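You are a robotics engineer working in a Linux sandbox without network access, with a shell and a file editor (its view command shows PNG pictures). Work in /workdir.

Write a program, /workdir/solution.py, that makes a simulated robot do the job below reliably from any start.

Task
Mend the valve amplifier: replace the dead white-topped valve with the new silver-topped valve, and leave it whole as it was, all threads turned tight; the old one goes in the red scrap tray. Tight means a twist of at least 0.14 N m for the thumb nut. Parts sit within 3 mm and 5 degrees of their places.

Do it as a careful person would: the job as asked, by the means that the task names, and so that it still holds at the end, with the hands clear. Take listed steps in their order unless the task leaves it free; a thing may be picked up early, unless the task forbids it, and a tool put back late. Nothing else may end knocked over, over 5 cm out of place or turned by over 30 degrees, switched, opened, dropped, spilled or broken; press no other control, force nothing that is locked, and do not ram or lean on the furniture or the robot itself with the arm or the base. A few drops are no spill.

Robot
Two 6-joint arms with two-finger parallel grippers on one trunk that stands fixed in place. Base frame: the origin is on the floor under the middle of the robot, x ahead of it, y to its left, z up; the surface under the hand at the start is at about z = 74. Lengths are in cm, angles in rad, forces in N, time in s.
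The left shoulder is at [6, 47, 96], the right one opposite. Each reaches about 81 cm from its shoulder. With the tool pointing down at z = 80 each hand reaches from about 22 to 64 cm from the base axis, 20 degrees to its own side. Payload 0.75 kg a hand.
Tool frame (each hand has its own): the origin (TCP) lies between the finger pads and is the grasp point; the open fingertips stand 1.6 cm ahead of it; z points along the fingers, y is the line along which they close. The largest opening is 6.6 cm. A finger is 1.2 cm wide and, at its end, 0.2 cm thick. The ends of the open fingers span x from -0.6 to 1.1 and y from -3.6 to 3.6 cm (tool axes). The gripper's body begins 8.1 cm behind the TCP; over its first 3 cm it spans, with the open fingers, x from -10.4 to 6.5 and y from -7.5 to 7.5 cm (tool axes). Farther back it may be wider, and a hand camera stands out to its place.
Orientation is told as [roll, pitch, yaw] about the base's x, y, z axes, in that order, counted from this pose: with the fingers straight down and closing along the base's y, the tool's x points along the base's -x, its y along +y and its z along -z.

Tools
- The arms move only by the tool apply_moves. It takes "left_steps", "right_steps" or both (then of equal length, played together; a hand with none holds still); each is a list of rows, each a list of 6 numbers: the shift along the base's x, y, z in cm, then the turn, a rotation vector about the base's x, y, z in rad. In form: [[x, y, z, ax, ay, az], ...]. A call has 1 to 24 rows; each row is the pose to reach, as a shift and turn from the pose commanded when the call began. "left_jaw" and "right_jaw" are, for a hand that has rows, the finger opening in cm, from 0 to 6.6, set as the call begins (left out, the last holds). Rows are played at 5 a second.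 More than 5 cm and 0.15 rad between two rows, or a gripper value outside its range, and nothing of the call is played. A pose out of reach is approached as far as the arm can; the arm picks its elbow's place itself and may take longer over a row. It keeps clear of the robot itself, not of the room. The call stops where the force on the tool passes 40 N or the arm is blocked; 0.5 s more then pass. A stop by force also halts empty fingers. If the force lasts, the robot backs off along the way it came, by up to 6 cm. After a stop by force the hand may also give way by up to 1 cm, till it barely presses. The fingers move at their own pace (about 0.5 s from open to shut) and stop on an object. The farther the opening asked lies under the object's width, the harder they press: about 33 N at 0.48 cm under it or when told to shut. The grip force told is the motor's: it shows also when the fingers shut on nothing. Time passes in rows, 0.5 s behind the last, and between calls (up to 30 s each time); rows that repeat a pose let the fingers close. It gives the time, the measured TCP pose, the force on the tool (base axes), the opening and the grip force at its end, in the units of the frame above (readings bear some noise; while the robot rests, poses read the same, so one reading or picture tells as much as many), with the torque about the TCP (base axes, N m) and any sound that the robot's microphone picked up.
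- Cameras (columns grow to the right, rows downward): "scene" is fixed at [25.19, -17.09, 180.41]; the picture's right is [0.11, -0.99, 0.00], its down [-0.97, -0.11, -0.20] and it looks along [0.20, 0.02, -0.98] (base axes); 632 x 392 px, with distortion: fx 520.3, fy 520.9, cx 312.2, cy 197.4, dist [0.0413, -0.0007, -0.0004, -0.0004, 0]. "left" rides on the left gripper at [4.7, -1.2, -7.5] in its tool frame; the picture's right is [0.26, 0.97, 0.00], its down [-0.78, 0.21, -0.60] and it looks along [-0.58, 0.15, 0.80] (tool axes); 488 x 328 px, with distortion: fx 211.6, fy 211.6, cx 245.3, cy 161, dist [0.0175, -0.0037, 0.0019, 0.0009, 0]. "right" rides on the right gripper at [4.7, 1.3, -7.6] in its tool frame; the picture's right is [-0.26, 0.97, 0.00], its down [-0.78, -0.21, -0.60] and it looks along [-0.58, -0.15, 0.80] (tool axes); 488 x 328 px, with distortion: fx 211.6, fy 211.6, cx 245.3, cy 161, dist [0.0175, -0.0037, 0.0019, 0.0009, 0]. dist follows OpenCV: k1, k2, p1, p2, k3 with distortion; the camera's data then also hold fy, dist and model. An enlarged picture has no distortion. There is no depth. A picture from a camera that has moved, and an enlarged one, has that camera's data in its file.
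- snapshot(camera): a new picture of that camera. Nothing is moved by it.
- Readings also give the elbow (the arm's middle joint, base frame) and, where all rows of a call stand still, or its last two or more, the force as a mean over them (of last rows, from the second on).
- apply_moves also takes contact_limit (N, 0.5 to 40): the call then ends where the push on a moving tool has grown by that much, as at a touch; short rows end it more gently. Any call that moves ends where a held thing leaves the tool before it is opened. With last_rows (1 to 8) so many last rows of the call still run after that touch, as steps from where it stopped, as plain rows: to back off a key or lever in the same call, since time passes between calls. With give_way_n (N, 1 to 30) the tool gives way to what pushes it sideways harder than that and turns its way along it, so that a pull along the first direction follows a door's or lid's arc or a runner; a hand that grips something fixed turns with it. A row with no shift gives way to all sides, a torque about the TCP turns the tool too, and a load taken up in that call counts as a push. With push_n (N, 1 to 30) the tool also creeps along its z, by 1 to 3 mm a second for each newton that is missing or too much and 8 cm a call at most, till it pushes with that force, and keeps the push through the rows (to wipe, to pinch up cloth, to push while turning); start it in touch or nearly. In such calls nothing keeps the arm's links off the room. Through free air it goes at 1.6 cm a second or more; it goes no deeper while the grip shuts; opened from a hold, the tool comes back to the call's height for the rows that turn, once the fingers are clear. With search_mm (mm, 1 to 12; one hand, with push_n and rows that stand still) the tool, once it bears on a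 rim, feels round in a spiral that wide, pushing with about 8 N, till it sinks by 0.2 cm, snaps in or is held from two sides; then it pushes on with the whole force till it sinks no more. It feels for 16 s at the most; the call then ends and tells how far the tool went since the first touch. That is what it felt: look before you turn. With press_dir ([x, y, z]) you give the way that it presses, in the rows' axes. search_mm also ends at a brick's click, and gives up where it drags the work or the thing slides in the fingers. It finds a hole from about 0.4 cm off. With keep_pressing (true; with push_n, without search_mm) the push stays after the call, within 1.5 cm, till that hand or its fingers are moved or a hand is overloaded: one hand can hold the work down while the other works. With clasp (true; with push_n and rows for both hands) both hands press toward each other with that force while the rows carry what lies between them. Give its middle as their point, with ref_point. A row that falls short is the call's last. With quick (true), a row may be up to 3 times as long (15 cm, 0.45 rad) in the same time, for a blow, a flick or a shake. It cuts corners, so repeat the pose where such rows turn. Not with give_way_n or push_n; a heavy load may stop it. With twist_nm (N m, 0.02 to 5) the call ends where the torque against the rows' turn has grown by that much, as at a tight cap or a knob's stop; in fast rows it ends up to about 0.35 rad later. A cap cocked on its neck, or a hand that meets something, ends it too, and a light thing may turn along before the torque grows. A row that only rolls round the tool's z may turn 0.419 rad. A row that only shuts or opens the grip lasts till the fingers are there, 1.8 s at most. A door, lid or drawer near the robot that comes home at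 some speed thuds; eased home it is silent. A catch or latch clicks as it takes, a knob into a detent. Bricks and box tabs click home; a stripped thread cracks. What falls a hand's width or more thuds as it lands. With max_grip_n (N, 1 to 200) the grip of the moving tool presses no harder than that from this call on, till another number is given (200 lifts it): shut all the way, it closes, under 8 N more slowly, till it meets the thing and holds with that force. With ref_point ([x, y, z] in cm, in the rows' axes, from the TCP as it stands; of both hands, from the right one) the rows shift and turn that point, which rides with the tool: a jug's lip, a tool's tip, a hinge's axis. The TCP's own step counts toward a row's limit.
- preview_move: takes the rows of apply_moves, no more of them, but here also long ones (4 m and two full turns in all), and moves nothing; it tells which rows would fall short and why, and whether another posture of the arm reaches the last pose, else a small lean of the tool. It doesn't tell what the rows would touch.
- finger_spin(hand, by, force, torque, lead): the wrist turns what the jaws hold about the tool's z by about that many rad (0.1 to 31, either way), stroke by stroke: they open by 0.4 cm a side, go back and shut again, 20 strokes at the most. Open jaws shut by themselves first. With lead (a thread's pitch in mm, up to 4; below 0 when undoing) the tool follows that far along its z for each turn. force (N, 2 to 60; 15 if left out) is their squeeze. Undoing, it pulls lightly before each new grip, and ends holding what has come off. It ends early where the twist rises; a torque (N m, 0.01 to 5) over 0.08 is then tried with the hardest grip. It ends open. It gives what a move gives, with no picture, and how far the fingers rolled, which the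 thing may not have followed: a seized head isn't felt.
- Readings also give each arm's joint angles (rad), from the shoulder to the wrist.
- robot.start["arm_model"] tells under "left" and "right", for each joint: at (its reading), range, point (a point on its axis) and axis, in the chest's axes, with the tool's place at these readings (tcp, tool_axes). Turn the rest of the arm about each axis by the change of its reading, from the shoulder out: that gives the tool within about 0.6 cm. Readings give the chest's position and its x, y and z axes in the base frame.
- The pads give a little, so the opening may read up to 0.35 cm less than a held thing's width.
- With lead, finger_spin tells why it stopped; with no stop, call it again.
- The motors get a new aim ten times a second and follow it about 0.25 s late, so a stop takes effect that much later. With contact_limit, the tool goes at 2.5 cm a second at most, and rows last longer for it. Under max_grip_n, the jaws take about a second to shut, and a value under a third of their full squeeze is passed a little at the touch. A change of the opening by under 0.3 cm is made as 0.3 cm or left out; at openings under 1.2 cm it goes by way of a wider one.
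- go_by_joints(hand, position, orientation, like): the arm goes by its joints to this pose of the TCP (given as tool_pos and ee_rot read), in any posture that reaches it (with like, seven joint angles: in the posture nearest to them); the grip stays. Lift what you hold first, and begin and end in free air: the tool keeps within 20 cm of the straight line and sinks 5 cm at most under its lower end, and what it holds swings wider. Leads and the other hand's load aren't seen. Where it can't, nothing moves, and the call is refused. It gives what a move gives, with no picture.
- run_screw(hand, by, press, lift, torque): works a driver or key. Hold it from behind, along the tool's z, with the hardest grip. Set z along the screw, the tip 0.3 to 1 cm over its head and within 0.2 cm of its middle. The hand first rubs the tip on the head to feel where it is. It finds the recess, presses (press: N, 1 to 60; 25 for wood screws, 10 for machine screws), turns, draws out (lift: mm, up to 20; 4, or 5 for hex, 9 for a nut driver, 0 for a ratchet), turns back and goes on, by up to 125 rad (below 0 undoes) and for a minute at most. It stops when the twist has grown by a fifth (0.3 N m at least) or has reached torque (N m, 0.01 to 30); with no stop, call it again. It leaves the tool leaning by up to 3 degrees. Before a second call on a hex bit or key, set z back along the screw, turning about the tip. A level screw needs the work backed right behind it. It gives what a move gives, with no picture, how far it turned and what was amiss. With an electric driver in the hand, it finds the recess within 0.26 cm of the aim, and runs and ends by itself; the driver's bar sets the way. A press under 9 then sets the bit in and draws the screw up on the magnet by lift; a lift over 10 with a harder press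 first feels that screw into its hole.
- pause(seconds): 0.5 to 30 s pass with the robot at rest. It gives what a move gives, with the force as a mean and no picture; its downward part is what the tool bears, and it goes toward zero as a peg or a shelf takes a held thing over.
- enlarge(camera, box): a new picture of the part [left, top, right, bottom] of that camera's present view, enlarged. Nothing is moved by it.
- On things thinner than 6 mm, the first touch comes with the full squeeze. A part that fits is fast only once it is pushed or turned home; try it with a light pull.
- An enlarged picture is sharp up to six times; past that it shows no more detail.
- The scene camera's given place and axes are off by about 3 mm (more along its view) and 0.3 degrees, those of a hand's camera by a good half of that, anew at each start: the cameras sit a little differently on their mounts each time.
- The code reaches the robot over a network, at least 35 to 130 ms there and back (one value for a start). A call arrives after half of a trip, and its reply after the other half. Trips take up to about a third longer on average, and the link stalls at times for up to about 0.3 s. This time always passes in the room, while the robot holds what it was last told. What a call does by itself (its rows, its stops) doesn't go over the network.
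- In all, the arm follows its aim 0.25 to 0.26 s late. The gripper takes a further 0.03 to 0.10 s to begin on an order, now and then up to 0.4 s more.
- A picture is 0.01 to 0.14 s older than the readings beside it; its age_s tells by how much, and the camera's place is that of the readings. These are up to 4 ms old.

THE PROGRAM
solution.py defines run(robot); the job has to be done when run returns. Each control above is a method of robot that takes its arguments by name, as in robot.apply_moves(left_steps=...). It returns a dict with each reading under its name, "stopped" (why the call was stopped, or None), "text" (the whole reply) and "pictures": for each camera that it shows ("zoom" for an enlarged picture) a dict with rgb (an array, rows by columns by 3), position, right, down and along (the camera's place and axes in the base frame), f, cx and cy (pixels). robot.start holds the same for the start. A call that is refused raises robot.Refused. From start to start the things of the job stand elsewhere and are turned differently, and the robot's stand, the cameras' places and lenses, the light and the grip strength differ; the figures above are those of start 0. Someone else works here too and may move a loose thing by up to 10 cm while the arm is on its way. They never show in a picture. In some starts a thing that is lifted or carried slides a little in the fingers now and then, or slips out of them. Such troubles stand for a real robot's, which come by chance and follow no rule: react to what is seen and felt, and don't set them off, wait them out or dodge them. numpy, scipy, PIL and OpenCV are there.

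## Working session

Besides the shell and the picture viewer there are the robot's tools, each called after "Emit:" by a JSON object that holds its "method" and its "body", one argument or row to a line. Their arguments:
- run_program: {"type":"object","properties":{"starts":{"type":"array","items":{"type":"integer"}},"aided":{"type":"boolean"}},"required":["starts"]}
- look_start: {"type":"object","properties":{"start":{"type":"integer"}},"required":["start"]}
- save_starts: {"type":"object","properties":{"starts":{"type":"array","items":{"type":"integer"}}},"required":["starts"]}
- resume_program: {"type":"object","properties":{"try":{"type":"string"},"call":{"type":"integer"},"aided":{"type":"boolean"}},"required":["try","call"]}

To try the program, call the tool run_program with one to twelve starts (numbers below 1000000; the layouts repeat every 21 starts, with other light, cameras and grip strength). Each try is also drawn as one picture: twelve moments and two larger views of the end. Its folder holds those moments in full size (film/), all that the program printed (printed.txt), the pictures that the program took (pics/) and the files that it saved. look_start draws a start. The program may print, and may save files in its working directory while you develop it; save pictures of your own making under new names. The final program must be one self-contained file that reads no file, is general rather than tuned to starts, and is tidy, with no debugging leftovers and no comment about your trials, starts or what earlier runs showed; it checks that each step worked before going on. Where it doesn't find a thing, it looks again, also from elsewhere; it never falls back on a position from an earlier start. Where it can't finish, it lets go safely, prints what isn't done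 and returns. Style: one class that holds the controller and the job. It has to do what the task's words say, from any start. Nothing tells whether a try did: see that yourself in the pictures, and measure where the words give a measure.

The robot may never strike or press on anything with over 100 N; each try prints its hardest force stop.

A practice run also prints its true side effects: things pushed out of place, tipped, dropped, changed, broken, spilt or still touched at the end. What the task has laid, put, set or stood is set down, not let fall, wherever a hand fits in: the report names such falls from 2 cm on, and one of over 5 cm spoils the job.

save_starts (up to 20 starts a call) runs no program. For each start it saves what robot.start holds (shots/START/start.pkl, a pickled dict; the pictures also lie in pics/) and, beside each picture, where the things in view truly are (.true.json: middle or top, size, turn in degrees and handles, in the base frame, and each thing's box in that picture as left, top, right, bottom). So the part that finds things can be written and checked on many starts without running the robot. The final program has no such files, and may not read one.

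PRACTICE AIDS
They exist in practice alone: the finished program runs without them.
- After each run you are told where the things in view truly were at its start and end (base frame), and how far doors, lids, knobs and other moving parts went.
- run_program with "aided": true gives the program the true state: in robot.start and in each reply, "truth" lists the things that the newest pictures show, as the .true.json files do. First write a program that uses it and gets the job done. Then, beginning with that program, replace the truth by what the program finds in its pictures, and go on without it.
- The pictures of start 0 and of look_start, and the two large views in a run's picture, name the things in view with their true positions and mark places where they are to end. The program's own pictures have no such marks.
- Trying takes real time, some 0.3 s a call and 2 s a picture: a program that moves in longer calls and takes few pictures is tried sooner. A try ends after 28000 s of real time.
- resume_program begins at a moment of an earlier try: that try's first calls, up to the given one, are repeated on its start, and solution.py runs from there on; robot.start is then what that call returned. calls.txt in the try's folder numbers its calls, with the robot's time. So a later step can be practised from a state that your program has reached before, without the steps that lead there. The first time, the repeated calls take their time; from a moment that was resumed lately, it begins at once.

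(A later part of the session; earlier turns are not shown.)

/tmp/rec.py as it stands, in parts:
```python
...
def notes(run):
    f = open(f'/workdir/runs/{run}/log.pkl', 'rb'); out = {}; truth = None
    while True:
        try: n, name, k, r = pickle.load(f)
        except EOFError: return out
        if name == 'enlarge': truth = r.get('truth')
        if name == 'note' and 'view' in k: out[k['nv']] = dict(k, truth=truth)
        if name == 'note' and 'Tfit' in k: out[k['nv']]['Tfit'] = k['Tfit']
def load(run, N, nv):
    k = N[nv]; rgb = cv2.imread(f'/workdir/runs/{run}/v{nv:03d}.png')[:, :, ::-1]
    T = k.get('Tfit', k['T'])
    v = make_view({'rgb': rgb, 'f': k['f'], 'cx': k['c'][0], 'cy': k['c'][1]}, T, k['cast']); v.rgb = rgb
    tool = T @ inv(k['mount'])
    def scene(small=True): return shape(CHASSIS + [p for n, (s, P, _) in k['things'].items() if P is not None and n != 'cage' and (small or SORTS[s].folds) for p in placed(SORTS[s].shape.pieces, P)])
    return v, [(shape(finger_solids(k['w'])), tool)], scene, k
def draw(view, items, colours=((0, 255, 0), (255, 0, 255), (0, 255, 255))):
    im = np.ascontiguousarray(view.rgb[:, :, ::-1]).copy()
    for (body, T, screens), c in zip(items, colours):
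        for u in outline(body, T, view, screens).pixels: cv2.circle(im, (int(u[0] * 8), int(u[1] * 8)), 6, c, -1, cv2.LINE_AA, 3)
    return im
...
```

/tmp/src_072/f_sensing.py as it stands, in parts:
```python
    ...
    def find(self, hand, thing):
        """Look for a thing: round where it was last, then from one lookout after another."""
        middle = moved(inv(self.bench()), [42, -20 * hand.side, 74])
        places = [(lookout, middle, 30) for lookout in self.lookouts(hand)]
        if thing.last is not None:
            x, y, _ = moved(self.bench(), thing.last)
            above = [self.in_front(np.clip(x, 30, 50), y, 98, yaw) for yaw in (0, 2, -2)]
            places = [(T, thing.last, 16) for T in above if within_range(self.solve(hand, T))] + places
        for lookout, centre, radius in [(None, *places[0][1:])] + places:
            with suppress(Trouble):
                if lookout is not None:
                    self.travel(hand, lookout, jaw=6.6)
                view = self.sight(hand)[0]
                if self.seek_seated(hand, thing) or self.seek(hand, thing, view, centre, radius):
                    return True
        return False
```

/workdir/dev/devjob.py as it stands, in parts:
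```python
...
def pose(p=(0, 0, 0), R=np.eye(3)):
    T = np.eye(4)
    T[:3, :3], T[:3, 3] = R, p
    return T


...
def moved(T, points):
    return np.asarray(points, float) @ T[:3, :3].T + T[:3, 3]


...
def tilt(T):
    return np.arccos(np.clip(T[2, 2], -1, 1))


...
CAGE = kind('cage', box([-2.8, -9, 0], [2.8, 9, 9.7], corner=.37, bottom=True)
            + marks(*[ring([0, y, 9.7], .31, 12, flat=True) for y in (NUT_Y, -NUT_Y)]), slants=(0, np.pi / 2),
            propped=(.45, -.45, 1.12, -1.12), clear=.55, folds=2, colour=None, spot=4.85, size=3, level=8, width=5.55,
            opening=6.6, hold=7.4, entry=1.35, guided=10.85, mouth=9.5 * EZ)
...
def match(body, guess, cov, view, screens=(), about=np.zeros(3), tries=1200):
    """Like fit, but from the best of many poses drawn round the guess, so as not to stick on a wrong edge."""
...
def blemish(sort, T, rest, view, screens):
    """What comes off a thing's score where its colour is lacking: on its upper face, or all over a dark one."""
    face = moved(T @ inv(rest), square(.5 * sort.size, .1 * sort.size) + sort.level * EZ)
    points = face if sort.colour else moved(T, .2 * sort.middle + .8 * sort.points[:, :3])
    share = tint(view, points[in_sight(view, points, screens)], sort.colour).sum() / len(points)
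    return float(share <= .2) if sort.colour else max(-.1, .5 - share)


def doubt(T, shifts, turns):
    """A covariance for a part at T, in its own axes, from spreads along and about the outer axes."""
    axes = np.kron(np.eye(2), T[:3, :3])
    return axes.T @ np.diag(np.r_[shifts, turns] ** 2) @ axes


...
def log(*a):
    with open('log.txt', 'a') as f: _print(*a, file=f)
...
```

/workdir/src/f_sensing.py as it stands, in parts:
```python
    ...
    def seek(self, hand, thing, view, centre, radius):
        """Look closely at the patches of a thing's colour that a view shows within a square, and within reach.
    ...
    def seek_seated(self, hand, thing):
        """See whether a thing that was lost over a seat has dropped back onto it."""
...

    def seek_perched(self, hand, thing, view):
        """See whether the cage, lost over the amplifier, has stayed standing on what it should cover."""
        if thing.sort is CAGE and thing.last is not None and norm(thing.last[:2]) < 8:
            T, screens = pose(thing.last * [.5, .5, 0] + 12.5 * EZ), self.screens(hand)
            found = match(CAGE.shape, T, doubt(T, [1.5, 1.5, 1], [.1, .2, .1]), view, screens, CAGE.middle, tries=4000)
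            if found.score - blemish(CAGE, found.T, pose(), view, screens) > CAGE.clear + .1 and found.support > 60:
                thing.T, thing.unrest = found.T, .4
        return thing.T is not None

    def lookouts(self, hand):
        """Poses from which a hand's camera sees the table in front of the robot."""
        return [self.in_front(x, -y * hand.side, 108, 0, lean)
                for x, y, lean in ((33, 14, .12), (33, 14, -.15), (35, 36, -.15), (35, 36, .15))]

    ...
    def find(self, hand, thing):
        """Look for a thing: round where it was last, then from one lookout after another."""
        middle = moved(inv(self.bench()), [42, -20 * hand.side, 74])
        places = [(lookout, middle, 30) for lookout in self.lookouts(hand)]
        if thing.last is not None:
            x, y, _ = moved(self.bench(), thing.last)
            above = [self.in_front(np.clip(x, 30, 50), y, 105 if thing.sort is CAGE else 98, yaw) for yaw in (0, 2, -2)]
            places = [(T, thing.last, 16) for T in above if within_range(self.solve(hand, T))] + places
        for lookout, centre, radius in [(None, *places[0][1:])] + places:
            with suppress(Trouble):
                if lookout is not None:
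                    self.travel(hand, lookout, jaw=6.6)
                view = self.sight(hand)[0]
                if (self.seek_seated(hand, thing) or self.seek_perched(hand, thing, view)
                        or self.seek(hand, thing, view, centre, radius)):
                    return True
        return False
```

```bash
cd /workdir; cat src/h_job.py; cat /tmp/rec.py; cat /tmp/e.sh
```

```text
    # ----------------------------------------------------------------------------------------------- job

    def survey(self):
        """Calibrate the cameras and find the amplifier, the block, the new valve and the tray."""
        for hand in self.left, self.right:
            self.stand_by(hand)
            self.calibrate(hand)
        self.find_amplifier(self.right)
        for name in 'block', 'new valve', 'tray':
            self.recall(self.things[name])

    def stand_valve(self):
        """Pick the new valve up slantwise and stand it in the block, where it can be taken from above."""
        valve, block = self.things['new valve'], self.things['block']
        grips = [(3 * (slant - .95), grip_pose(VALVE.waist, 0, -slant) @ pose(-.2 * EZ)) for slant in (.95, 1.1)]
        grips += self.grips(VALVE) if self.by_top(valve) else []
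        goals = [(0, block.T @ pose(BLOCK_Z * EZ) @ turned(yaw)) for yaw in headings(24)]
        hand, seat = self.fetch(valve, grips, goals, [self.right], easy=3)
        seat = self.engage(hand, seat)
        self.push_home(hand, seat, 2)
        self.release(hand, seat)

    def nut_grip(self, nut):
        """The grip on a nut on its stud: the lower the nut, the higher, to stay off the cage."""
        return grip_pose(NUT.hold + (NUT_Z + LEAD * THREAD - nut.T[2, 3]) / 2, 0) @ TIPS

    def park(self, name, spot):
        """Take a part off the amplifier and stand it on the table."""
        thing = self.things[name]
        self.recall(thing)
        if thing.T is None or thing.T[2, 3] > 2.4:
            self.set_down(*self.fetch(thing, self.grips(thing.sort), self.parking(thing, spot)))

    def wound(self, hand, T, grip, angle):
        """A round part's pose, turned so that the last joint reads an angle in a grip on it."""
        return T @ turned(hand.side * (self.solve(hand, T @ grip)[5] - angle))

    def stroke(self, hand, angle):
        """Turn the last joint to an angle while the others rest."""
        rest = self.eased(hand)
        self.play(hand, [rest, rest + ROLL * (angle - rest[5])])

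    def spin(self, hand, nut, way):
        """Give a nut a full stroke: way is 1 to tighten and -1 to undo."""
        self.pinch(hand, nut)
        self.stroke(hand, way * hand.side * STROKE)
        nut.screwed += 2 * way * STROKE
        nut.T = shifted(nut.seat, LEAD * np.clip(THREAD - nut.screwed, 0, THREAD) * EZ)

    def centre(self, hand, nut, above, within):
        grip = self.nut_grip(nut)
        nut.T = self.wound(hand, nut.T, grip, self.joints(hand)[5])
        self.trim(hand, nut.T @ grip, moved(inv(grip), NUT.middle), above=above, within=within)

    def regrip(self, hand, nut, angle):
        """Open the fingers and turn them back to an angle, keeping them round a nut and above the cage."""
        self.set_jaw(hand, NUT.opening)
        self.centre(hand, nut, .18, .02)
        self.stroke(hand, angle)
        self.centre(hand, nut, 0, .008)

    def reach_nut(self, nut, way):
        """Put a hand round a nut on its stud, wound up for a stroke."""
        grip = self.nut_grip(nut)
        hand = self.use(min(self.hands, key=lambda hand: 3 * (hand is self.left) + self.effort(
            hand, self.wound(hand, nut.T, grip, 0) @ grip, NUT.opening, self.scene(without=nut), NUT.entry, NUT.askew)))
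        nut.T = self.wound(hand, nut.T, grip, -way * hand.side * STROKE)
        self.approach(hand, nut, grip)
        return hand

    def undo(self, name, spot):
        """Spin a thumb nut off its stud and stand it on the table."""
        nut = self.things[name]
        self.recall(nut)
        if nut.fitted:
            hand = self.reach_nut(nut, -1)
            for _ in range(12):
                self.spin(hand, nut, -1)
                if nut.screwed < -STROKE and self.comes_off(hand, nut):
                    break
                self.regrip(hand, nut, hand.side * STROKE)
            else:
                raise Trouble(f'the {name} does not come off')
        self.park(name, spot)

    def comes_off(self, hand, nut):
        """Pull lightly at a nut in the fingers, and keep it if it follows."""
        grip = self.nut_grip(nut)
        seat = nut.T = self.wound(hand, nut.T, grip, self.joints(hand)[5])
        self.grasp(hand, nut, grip)
        for _ in range(2):
            self.rise(hand, 1.2, .3)
        nut.fitted = self.height_over(hand, seat) < .5
        if nut.fitted:
            hand.held, nut.T = None, seat
        return not nut.fitted

    def do_up(self, name):
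        """Start a thumb nut on its stud, spin it down tight, and tighten it once more from a fresh grip."""
        nut = self.things[name]
        self.recall(nut)
        if nut.fitted:
            hand = self.reach_nut(nut, 1)
        else:
            hand, _ = self.fetch(nut, self.grips(NUT), [(0, nut.seat @ turned(yaw)) for yaw in headings(8)])
            self.engage(hand, self.wound(hand, nut.seat, inv(hand.grip), -hand.side * STROKE))
            hand.held, nut.fitted, nut.screwed, nut.T = None, True, 0, shifted(nut.seat, LEAD * THREAD * EZ)
            self.roll(hand, hand.side * STROKE - hand.command[5])
            nut.screwed = 2 * STROKE
            self.regrip(hand, nut, -hand.side * STROKE)
        tight = 0
        for _ in range(11):
            if nut.screwed + 3 * STROKE < THREAD:
                self.spin(hand, nut, 1)
            else:
                tight += self.tighten(hand, nut, tight)
            if tight == 2:
                self.set_jaw(hand, NUT.opening)
                return self.rise(hand, 4)
            self.regrip(hand, nut, -hand.side * STROKE)
        raise Trouble(f'the {name} does not get tight')

    def tighten(self, hand, nut, seated):
        """Turn a nut on in small steps, for a stroke at the most, and tell whether it has got tight.

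        The twist as read includes the wrist's friction. Weak fingers slip before it is well over the least,
        and then creep off the nut.
        """
        twists = [0] * 7
        self.pinch(hand, nut)
        while hand.side * hand.command[5] < STROKE - .25 and self.width(hand) > NUT.width - .13:
            self.roll(hand, hand.side * (.09 if seated or max(twists[-2:]) > .11 else .25))
            twists.append(self.twist(hand))
            if np.mean(twists[-2:]) > TIGHT + .13 or np.mean(twists[-7:]) > TIGHT + .02:
                return True
        return False

    def find_dead(self):
        """Tell the dead valve by its white top; a silver top mirrors the room and is mostly dark."""
        hand, valves = self.use(self.right), [self.things[side + ' valve'] for side in ('right', 'left')]
        for yaw in np.pi / 2, -np.pi / 2, 0:
            self.travel(hand, grip_pose(18, yaw, -.2), jaw=6.6)
            view = self.sight(hand)[0]
            tops = [moved(valve.T, square(.5, .1) + 7 * EZ) for valve in valves]
            if in_sight(view, np.vstack(tops), self.screens(hand)).all():
                light = [np.percentile(colours(view, top).sum(1), 30) for top in tops]
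                if max(light) > 1.5 * min(light):
                    self.dead = valves[int(np.argmax(light))]
                    self.things['new valve'].seat = self.dead.seat
                    return
        raise Trouble('the dead valve cannot be told from the good one')

    def hand_over(self, valve):
        """Pull a valve from its socket with the right hand, and pass it to the left one."""
        right, left = self.hands
        middle = pose(moved(inv(self.bench()), [34, 2, 92]))
        goals = [(skew, middle @ turned(-1.6 - skew) @ VALVE.rests[0] @ turned(roll))
                 for skew in (0, .4) for roll in headings(8)]
        _, goal = self.fetch(valve, self.grips(VALVE), goals, [right])
        self.travel(right, goal @ inv(right.grip))
        self.sight(right)
        T, grip = self.where(right) @ right.grip, grip_pose(1.2, 0, -1.8)
        valve.T, valve.unrest = T @ turned(np.arctan2(-T[2, 1], -T[2, 0])), .4
        self.approach(left, valve, grip, .6)
        self.grasp(left, valve, grip)
        self.set_jaw(right, 5)
        right.held = None
        self.glide(right, self.where(right) @ pose(-7 * EZ), 1.5)
        self.stand_by(right)

    def scrap(self, may_wait):
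        """Lay the dead valve in the tray, which only the left hand reaches.

        If it has fallen among the parts on the table, it may wait there till they are back in their places.
        """
        valve, tray, holds = self.dead, self.things['tray'], self.holds(VALVE, np.pi / 2)
        lying = [pose(.75 * EZ) @ turned(yaw) @ pose(-1.85 * EX) @ VALVE.rests[0] for yaw in (np.pi / 2, -np.pi / 2)]
        self.recall(tray)
        self.recall(valve)
        if valve.T is not None:
            x, y, z = np.abs(moved(inv(tray.T) @ valve.T, VALVE.middle))
            if z < 3 and (may_wait or x < 4 and y < 6):
                return
        if valve.fitted or self.by_top(valve):
            self.hand_over(valve)
        self.fetch(valve, holds, [(0, tray.T @ T) for T in lying], [self.left])
        self.travel(self.left, pose(tray.T[:3, 3] + 16 * EZ) @ grip_pose(0, -np.pi / 2))
        self.forget(tray, tray.T)
        self.recall(tray)
        self.set_down(*self.fetch(valve, holds, [(0, tray.T @ T) for T in lying], [self.left]))

    def refit(self, name, force):
        """Take a part from the table and push it home on its seat, a long one the way round that it was."""
        thing = self.things[name]
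        yaws = (0, np.pi) if thing.sort.folds else headings(8)
        goals = [(yaw * thing.sort.folds, thing.seat @ turned(yaw)) for yaw in yaws]
        hand, seat = self.fetch(thing, self.grips(thing.sort), goals)
        seat = self.engage(hand, seat, feel=thing.sort is VALVE)
        self.push_home(hand, seat, force)
        thing.fitted = True
        self.release(hand, seat)

    def plug_in(self):
        """Plug the new valve in, after standing it up again if it has fallen."""
        valve = self.things['new valve']
        self.recall(valve)
        if not self.by_top(valve) if valve.T is None else tilt(valve.T) > .5:
            self.stand_valve()
        self.refit(valve.name, 20)

    def steps(self):
        return [('find the things', self.survey),
                ('stand the new valve up', self.stand_valve),
                ('undo the right nut', self.undo, 'right nut', (-11, -21)),
                ('undo the left nut', self.undo, 'left nut', (-11, -15.5)),
                ('lift the cage off', self.park, 'cage', (-17, 2)),
                ('pull the right cap', self.park, 'right cap', (-16, -14.5)),
                ('pull the left cap', self.park, 'left cap', (-16, -19.5)),
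                ('lift the retainer off', self.park, 'retainer', (-8, -33)),
                ('find the dead valve', self.find_dead),
                ('take the dead valve out', self.scrap, True),
                ('plug the new valve in', self.plug_in),
                ('put the retainer back', self.refit, 'retainer', 4),
                ('push the left cap on', self.refit, 'left cap', 20),
                ('push the right cap on', self.refit, 'right cap', 20),
                ('put the cage back', self.refit, 'cage', 4),
                ('tighten the right nut', self.do_up, 'right nut'),
                ('tighten the left nut', self.do_up, 'left nut'),
                ('put the dead valve in the tray', self.scrap, False)]

    def recover(self):
        """After a trouble, note what has left the fingers, and get the hands off the work."""
        self.cov[42:, 42:] += np.diag([.4, .4, 0, .015]) ** 2
        for hand in self.hands:
            hand.balked.append(self.where(hand))
            lift = 3 * (self.where(hand)[2, 3] < 18)
            if hand.held and abs(self.width(hand) - hand.held.sort.width) > .5:
                lift = 7 if hand.held.sort is CAGE else lift
                hand.held.last, hand.held.fitted, hand.held = self.where(hand)[:3, 3], False, None
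            with suppress(Trouble, self.robot.Refused):
                if not hand.held and self.width(hand) < 6:
                    self.set_jaw(hand, min(6.6, self.width(hand) + 1.2))
                if hand.adrift:
                    self.anchor(hand)
                if lift:
                    self.rise(hand, lift)

    def put_away(self, hand):
        """Set down what a hand holds. A valve held from above cannot be laid, and goes where it came from."""
        thing = hand.held
        if thing and not self.by_top(thing):
            self.rearrange(thing, inv(hand.grip), [(0, pose())], [hand])
        elif thing is self.things['new valve']:
            self.stand_valve()
        elif thing:
            self.refit(thing.name, 20)

    def attempt(self, step, *arguments):
        """Do a step. After a trouble take it up again from where things then are, now and then with a new grip."""
        for tries in range(1, 11):
            try:
                for hand in self.hands if tries % 4 == 0 else ():
                    self.put_away(hand)
                step(*arguments)
                return True
            except (Trouble, self.robot.Refused) as trouble:
                print(f'Trouble: {trouble}.')
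                self.recover()
        return False

    def withdraw(self, hand):
        self.put_away(hand)
        self.stand_by(hand)

    def mend(self):
        steps = self.steps()
        while steps and self.attempt(*steps[0][1:]):
            steps.pop(0)
        for hand in self.hands:
            self.attempt(self.withdraw, hand)
        print('Not done: ' + ', '.join(step[0] for step in steps) + '.' if steps else 'The amplifier is mended.')


def run(robot):
    Mender(robot).mend()
import sys, pickle, os, time
sys.path.insert(0, '/workdir/dev'); os.chdir('/tmp')
exec(open('/workdir/dev/job.py').read())
np.set_printoptions(precision=2, suppress=True, linewidth=200)
SORTS = {k.name: k for k in (NUT, CAP, CAGE, RETAINER, VALVE, BLOCK, TRAY, AMPLIFIER)}
def notes(run):
    f = open(f'/workdir/runs/{run}/log.pkl', 'rb'); out = {}; truth = None
    while True:
        try: n, name, k, r = pickle.load(f)
        except EOFError: return out
        if name == 'enlarge': truth = r.get('truth')
        if name == 'note' and 'view' in k: out[k['nv']] = dict(k, truth=truth)
        if name == 'note' and 'Tfit' in k: out[k['nv']]['Tfit'] = k['Tfit']
def load(run, N, nv):
    k = N[nv]; rgb = cv2.imread(f'/workdir/runs/{run}/v{nv:03d}.png')[:, :, ::-1]
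    T = k.get('Tfit', k['T'])
    v = make_view({'rgb': rgb, 'f': k['f'], 'cx': k['c'][0], 'cy': k['c'][1]}, T, k['cast']); v.rgb = rgb
    tool = T @ inv(k['mount'])
    def scene(small=True): return shape(CHASSIS + [p for n, (s, P, _) in k['things'].items() if P is not None and n != 'cage' and (small or SORTS[s].folds) for p in placed(SORTS[s].shape.pieces, P)])
    return v, [(shape(finger_solids(k['w'])), tool)], scene, k
def draw(view, items, colours=((0, 255, 0), (255, 0, 255), (0, 255, 255))):
    im = np.ascontiguousarray(view.rgb[:, :, ::-1]).copy()
    for (body, T, screens), c in zip(items, colours):
        for u in outline(body, T, view, screens).pixels: cv2.circle(im, (int(u[0] * 8), int(u[1] * 8)), 6, c, -1, cv2.LINE_AA, 3)
    return im
if __name__ == '__main__':
    run = sys.argv[1]; N = notes(run); sort = CAGE
    os.makedirs('/workdir/runs/../tmpv', exist_ok=True)
    for nv in map(int, sys.argv[2:]):
        view, own, scene, k = load(run, N, nv); screens = own + [(scene(), pose())]
        tr = [(np.array(t['centre']) - k['bench'][:3, 3], t.get('tilt')) for t in k['truth'] or [] if 'cage' in t['name']]
        print('view', nv, tr)
        for j, patch in enumerate(patches(sort, view, screens, np.array([-3., 0]), 16, scene(False))[:4]):
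            t0 = time.time(); found = recognise(sort, view, screens, patch)
            if found.support < 30: continue
            score, T = found.score, settled(found.T, sort, found.rest, patch[2] - sort.level)
            free = match(sort.shape, T, doubt(T, [.8, .8, 1.2], [.15, .15, .1]), view, screens, sort.middle, tries=4000)
            if free.score > score + .08: score, T = free.score, free.T
            pts = moved(T, sort.points[:, :3])
            inner = moved(T, .2 * sort.middle + .8 * sort.points[:, :3]); dk = tint(view, inner[in_sight(view, inner, screens)], None).sum() / len(inner)
            face = moved(T @ inv(found.rest), square(.5 * sort.size, .1 * sort.size) + sort.level * EZ); ft = tint(view, face[in_sight(view, face, screens)], None).sum() / len(face)
            if score > .55: print(f'   dark {dk:.2f} face {ft:.2f}', f'{found.score:.2f} n{found.support:.0f} free {free.score:.2f} n{free.support:.0f}', moved(T, sort.middle), f'tilt {np.degrees(tilt(T)):.0f} seen {in_sight(view, pts, own).mean():.2f} {in_sight(view, pts, screens).mean():.2f} room {distance(scene(), pts).min():.1f} low {pts[:, 2].min():.1f} {time.time() - t0:.1f}s')
            cv2.imwrite(f'/workdir/tmpv/r{nv}_{j}.jpg', draw(view, [(sort.shape, T, screens)]))
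#!/bin/bash
# e.sh run step last
cp /tmp/drop.py /tmp/drop_run.py
echo "def run(robot): lost(robot, '/workdir/runs/$1/state_$2.pkl', $2, $3)" >> /tmp/drop_run.py
bash /workdir/dev/build.sh /tmp/drop_run.py
```

```bash
cd /workdir; cat > /tmp/perch.py <<'EOF'
exec(open('/tmp/rec.py').read().split("if __name__")[0])
run='095_start160'; N=notes(run)
for nv in (500,):
    view, own, scene, k = load(run, N, nv)
    print([ (t['name'], np.array(t['centre']) , t.get('tilt'), t.get('turn')) for t in k['truth'] or [] if 'cage' in t['name'] or 'amp' in t['name']], k['bench'][:3,3], k['T'][:3,3])
    items=[]
    for x in (-3,-2,-1,0,1):
        for z in (12,13):
            T = pose([x,0,z])
            f = match(CAGE.shape, T, doubt(T, [1.5, 1.5, 1], [.1, .2, .1]), view, own, CAGE.middle, tries=4000)
            print(x,z, f'{f.score:.2f} n{f.support:.0f}', moved(f.T, CAGE.middle), f'tilt {np.degrees(tilt(f.T)):.0f}', f'{blemish(CAGE, f.T, pose(), view, own):.2f}')
            items.append((f.score,f.T))
    items.sort(key=lambda i:-i[0])
    cv2.imwrite('/tmp/perch.png', draw(view, [(CAGE.shape, items[0][1], own)]))
print(CAGE.clear)
EOF
python3 /tmp/perch.py; ls runs/095_start160 | head -20
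```

```text
calls.txt
d500.jpg
d504.jpg
d505.jpg
d508.jpg
d514.jpg
d517.jpg
d518.jpg
d519.jpg
d520.jpg
d521.jpg
d522.jpg
d524.jpg
d527.jpg
d528.jpg
d529.jpg
d530.jpg
d531.jpg
d532.jpg
d533.jpgTraceback (most recent call last):
  File "/tmp/perch.py", line 5, in <module>
    print([ (t['name'], np.array(t['centre']) , t.get('tilt'), t.get('turn')) for t in k['truth'] or [] if 'cage' in t['name'] or 'amp' in t['name']], k['bench'][:3,3], k['T'][:3,3])
                                 ~^^^^^^^^^^
KeyError: 'centre'
```

View /tmp/perch.png

```text
The path /tmp/perch.png does not exist. Please provide a valid path.
```

```bash
cd /workdir; sed -i "s/print(\[ (t\['name'\].*/print([t for t in k['truth'] or [] if 'cage' in t['name']], k['bench'][:3,3], k['T'][:3,3])/" /tmp/perch.py; python3 /tmp/perch.py
```

```text
[{'name': 'valve cage', 'centre': [41.9, -15.0, 88.4], 'size': [18.0, 5.6, 9.8], 'yaw': -90.0, 'tilt': 52, 'foot_top_z': [83.1, 93.7]}] [ 45.47 -15.27  74.07] [-2.76 -4.46 38.84]
-3 12 0.57 n104 [-3.09  2.82 15.6 ] tilt 13 -0.10
-3 13 0.55 n112 [-2.33  1.2  17.29] tilt 2 -0.08
-2 12 0.63 n116 [-1.95  3.68 14.41] tilt 2 -0.10
-2 13 0.56 n110 [ 0.37  1.02 17.36] tilt 5 0.09
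-1 12 0.64 n115 [-2.19  3.62 14.49] tilt 4 -0.10
-1 13 0.56 n109 [ 0.64  0.9  17.57] tilt 6 0.09
0 12 0.56 n110 [ 0.39  1.1  17.25] tilt 5 0.09
0 13 0.53 n120 [ 0.32  0.71 17.76] tilt 3 0.12
1 12 0.58 n108 [ 0.66  1.02 17.45] tilt 6 0.08
1 13 0.57 n110 [ 0.65  0.92 17.54] tilt 6 0.10
0.55
```

View /tmp/perch.png

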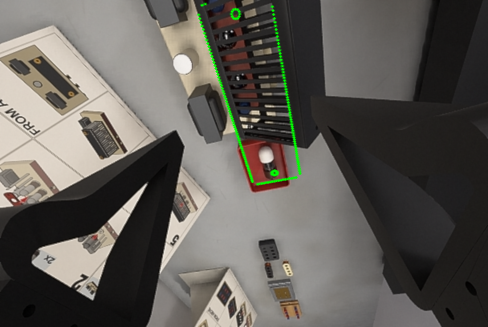

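```bash
cd /workdir; head -60 runs/095_start160/printed.txt | cut -c1-220; head -30 runs/095_start160/calls.txt | cut -c1-200; wc -l runs/095_start160/calls.txt
```

```text
Trouble: the right arm was stopped (stopped in row 12 (right hand): the force on the tool passed its limit at 40 N (the readings are from after the stop); the commanded pose is now the measured one).
Trouble: the cage does not go home.
1 0.8 s go_by_joints
2 3.8 s apply_moves
3 3.9 s enlarge
4 5.3 s go_by_joints
5 7.5 s apply_moves
6 7.5 s enlarge
7 10.7 s apply_moves
8 10.8 s enlarge
9 13.0 s enlarge
10 13.9 s enlarge
11 14.9 s enlarge
12 15.8 s enlarge
13 17.8 s apply_moves
14 17.9 s enlarge
15 20.3 s apply_moves
16 20.3 s enlarge
17 21.5 s enlarge
18 25.0 s apply_moves
19 25.1 s enlarge
20 27.9 s apply_moves
21 28.0 s enlarge
22 28.8 s enlarge
23 32.2 s apply_moves
24 35.4 s apply_moves
25 35.4 s enlarge
26 35.5 s enlarge
27 37.9 s apply_moves
28 39.0 s apply_moves
29 39.9 s apply_moves
30 40.8 s apply_moves
729 runs/095_start160/calls.txt
```

```bash
cd /workdir; cat > /tmp/tr.py <<'EOF'
import pickle,sys
f=open(f'/workdir/runs/{sys.argv[1]}/log.pkl','rb'); last=None
while True:
    try: n,name,k,r=pickle.load(f)
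    except EOFError: break
    if isinstance(r,dict):
        c=[(t.get('centre') or t.get('middle') or t.get('top'),t.get('tilt'),t.get('yaw')) for t in r.get('truth') or [] if 'cage' in t['name']]
        if (c and c!=last) or r.get('stopped'): print(n,name,r.get('time'),c,r.get('stopped'), r.get('right_tool_pos'))
        last=c or last
EOF
python3 /tmp/tr.py 095_start160 | head -30; python3 /tmp/tr.py 089_start160 | head -30
```

```text
0 start 746.5 [([43.7, -15.0, 91.9], 0, -90.0)] None [44.07, -14.56, 97.97]
2 apply_moves 748.9 [([41.9, -15.0, 88.4], 52, -90.0)] None [44.11, -14.55, 104.88]
7 apply_moves 765.1 [([35.5, -5.2, 78.6], 115, -109.0)] None [32.06, -0.92, 81.89]
9 apply_moves 767.2 [([35.7, -4.7, 78.6], 115, -110.0)] None [32.12, 0.43, 81.58]
10 apply_moves 770.1 [([35.8, -4.5, 78.6], 115, -111.0)] stopped in row 12 (right hand): the force on the tool passed its limit at 40 N (the readings are from after the stop); the commanded pose is now the measured one [32.04, 0.7, 81.57]
11 apply_moves 771.3 [([35.9, -4.3, 78.6], 116, -111.0)] None [32.03, 0.82, 81.61]
42 apply_moves 825.1 [([35.9, -4.0, 78.6], 115, -110.0)] None [30.42, -9.97, 79.63]
43 apply_moves 826.1 [([35.9, -3.9, 78.6], 114, -109.0)] None [30.44, -9.91, 79.65]
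44 apply_moves 826.9 [([36.0, -3.7, 78.6], 115, -109.0)] None [30.61, -9.77, 79.78]
45 apply_moves 827.6 [([36.1, -3.7, 78.7], 115, -109.0)] None [30.6, -9.75, 79.84]
46 apply_moves 828.4 [([36.0, -3.7, 78.7], 114, -109.0)] None [30.59, -9.77, 79.84]
47 apply_moves 829.1 [([36.0, -3.7, 78.7], 113, -109.0)] None [30.61, -9.76, 79.87]
48 apply_moves 829.9 [([36.1, -3.7, 78.7], 113, -109.0)] None [30.63, -9.78, 79.87]
50 apply_moves 831.4 [([34.8, -4.0, 79.2], 109, -114.0)] None [28.52, -9.52, 81.2]
51 apply_moves 832.1 [([34.4, -3.9, 79.1], 97, -110.0)] None [28.38, -9.64, 81.08]
52 apply_moves 832.9 [([33.3, -4.4, 78.5], 76, -113.0)] None [26.62, -9.62, 82.6]
53 apply_moves 833.6 [([32.6, -3.9, 78.5], 67, -109.0)] None [26.55, -9.72, 82.53]
54 apply_moves 834.5 [([31.5, -4.2, 79.1], 65, -112.0)] None [25.04, -9.58, 83.8]
55 apply_moves 835.3 [([30.9, -3.9, 79.2], 56, -109.0)] None [24.97, -9.68, 83.75]
56 apply_moves 836.1 [([29.8, -4.3, 79.6], 52, -112.0)] None [23.63, -9.76, 84.99]
57 apply_moves 836.8 [([29.2, -4.0, 79.7], 42, -110.0)] None [23.58, -9.87, 84.93]
58 apply_moves 837.6 [([27.8, -4.3, 79.9], 30, -112.0)] None [22.35, -10.05, 86.12]
59 apply_moves 838.3 [([25.8, -3.5, 79.3], 6, -111.0)] None [22.29, -10.17, 86.02]
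60 apply_moves 839.1 [([24.8, -4.0, 79.9], 8, -112.0)] None [21.29, -10.38, 87.1]
61 apply_moves 840.0 [([24.6, -3.9, 80.2], 7, -111.0)] None [21.21, -10.51, 87.03]
62 apply_moves 840.8 [([25.0, -4.4, 80.5], 7, -106.0)] None [22.28, -11.19, 87.43]
63 apply_moves 841.5 [([25.2, -4.4, 80.7], 7, -107.0)] None [22.31, -11.21, 87.47]
64 apply_moves 842.3 [([25.9, -4.7, 80.9], 8, -103.0)] None [23.53, -11.6, 87.92]
65 apply_moves 843.0 [([26.5, -4.9, 81.1], 8, -107.0)] None [23.54, -11.64, 87.94]
66 apply_moves 843.8 [([27.1, -5.2, 81.3], 8, -103.0)] None [24.75, -12.07, 88.33]
0 start 726.0 [([28.6, -13.2, 78.9], 0, -90.0)] None [45.66, -20.12, 90.75]
14 apply_moves 739.9 [([28.5, -13.1, 78.9], 0, -90.0)] None [28.32, -13.0, 81.58]
15 apply_moves 741.5 [([28.4, -13.3, 80.6], 0, -90.0)] None [28.19, -13.14, 83.25]
16 apply_moves 742.5 [([28.3, -13.5, 81.8], 0, -90.0)] None [28.09, -13.29, 84.44]
17 apply_moves 745.3 [([43.6, -14.9, 94.7], 1, -91.0)] None [43.5, -14.81, 97.4]
18 apply_moves 746.5 [([43.7, -15.0, 91.9], 0, -90.0)] None [44.08, -14.57, 97.99]
23 apply_moves 755.2 [([42.3, -15.0, 88.3], 48, -90.0)] None [27.22, -39.44, 104.55]
43 apply_moves 801.9 [([34.0, -24.7, 79.6], 160, -60.0)] None [38.89, -15.65, 88.99]
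67 apply_moves 832.9 [([34.4, -24.5, 79.6], 156, -60.0)] None [35.08, -23.74, 82.98]
69 apply_moves 835.2 [([34.4, -24.5, 79.6], 157, -59.0)] stopped in row 3 (right hand): the force on the tool passed its limit at 42 N (the readings are from after the stop); the commanded pose is now the measured one [34.95, -23.8, 82.9]
70 go_by_joints 836.0 [([34.3, -24.5, 79.6], 157, -59.0)] None [34.94, -23.81, 82.92]
71 apply_moves 837.2 [([34.1, -24.7, 79.6], 160, -59.0)] None [34.92, -23.8, 86.01]
78 apply_moves 848.7 [([34.4, -24.5, 79.6], 157, -59.0)] None [35.12, -23.64, 83.1]
82 apply_moves 852.5 [([34.9, -24.2, 79.4], 166, -58.0)] None [35.18, -23.71, 81.56]
83 apply_moves 853.5 [([34.9, -24.2, 79.4], 167, -58.0)] None [35.12, -23.8, 83.19]
89 apply_moves 859.1 [([35.1, -23.9, 79.1], 175, -60.0)] None [35.19, -23.83, 81.7]
90 apply_moves 860.7 [([35.0, -24.0, 80.8], 174, -60.0)] None [35.11, -23.87, 83.38]
91 apply_moves 861.7 [([34.9, -24.2, 82.0], 174, -60.0)] None [34.94, -24.0, 84.63]
92 apply_moves 865.2 [([45.8, -15.2, 95.7], 175, -90.0)] None [45.81, -15.09, 98.26]
95 apply_moves 867.1 [([46.1, -15.0, 94.7], 175, -90.0)] None [46.16, -14.95, 97.3]
96 apply_moves 869.2 [([46.2, -15.0, 92.2], 175, -90.0)] stopped in row 8 (right hand): the force on the tool passed its limit at 40 N (the readings are from after the stop); the commanded pose is now the measured one [46.16, -14.91, 94.62]
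99 apply_moves 876.7 [([35.6, -50.0, 81.6], 174, -90.0)] None [35.7, -50.08, 84.01]
101 apply_moves 878.1 [([35.6, -50.3, 80.7], 173, -90.0)] None [35.77, -50.44, 83.13]
102 apply_moves 879.3 [([35.8, -50.3, 79.9], 173, -90.0)] None [35.93, -50.44, 82.31]
103 apply_moves 880.0 [([35.6, -50.3, 79.6], 172, -90.0)] None [35.79, -50.44, 81.98]
104 apply_moves 880.8 [([35.5, -50.3, 79.3], 172, -90.0)] None [35.66, -50.43, 81.72]
105 apply_moves 881.5 [([35.4, -50.3, 79.2], 172, -90.0)] None [35.63, -50.47, 81.65]
106 apply_moves 882.5 [([35.1, -50.3, 78.9], 180, -90.0)] None [35.61, -50.45, 81.63]
123 apply_moves 904.8 [([35.2, -50.3, 78.9], 180, -90.0)] None [35.23, -50.44, 81.76]
124 apply_moves 906.4 [([35.1, -50.4, 80.8], 180, -90.0)] None [35.17, -50.44, 83.6]
```

```bash
cd /workdir; python3 - <<'EOF'
import re
p='src/f_sensing.py'; s=open(p).read()
a=s.index("    def seek_perched"); b=s.index("    def lookouts")
s=s[:a]+s[b:]
s=s.replace("""                if (self.seek_seated(hand, thing) or self.seek_perched(hand, thing, view)
                        or self.seek(hand, thing, view, centre, radius)):
""","""                if self.seek_seated(hand, thing) or self.seek(hand, thing, view, centre, radius):
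""")
open(p,'w').write(s)
EOF
cat src/[a-h]_*.py > solution.py; awk 'length>120' solution.py; python3 -m py_compile solution.py && echo ok; python3 -m pyflakes solution.py 2>&1 | head; wc -l solution.py; diff /tmp/final_072.py solution.py | grep -c '^[<>]'; cp solution.py /tmp/cand_098.py; rm -rf /tmp/src_098; cp -r src /tmp/src_098
```

```text
ok
python3.13: No module named pyflakes
1827 solution.py
146
```

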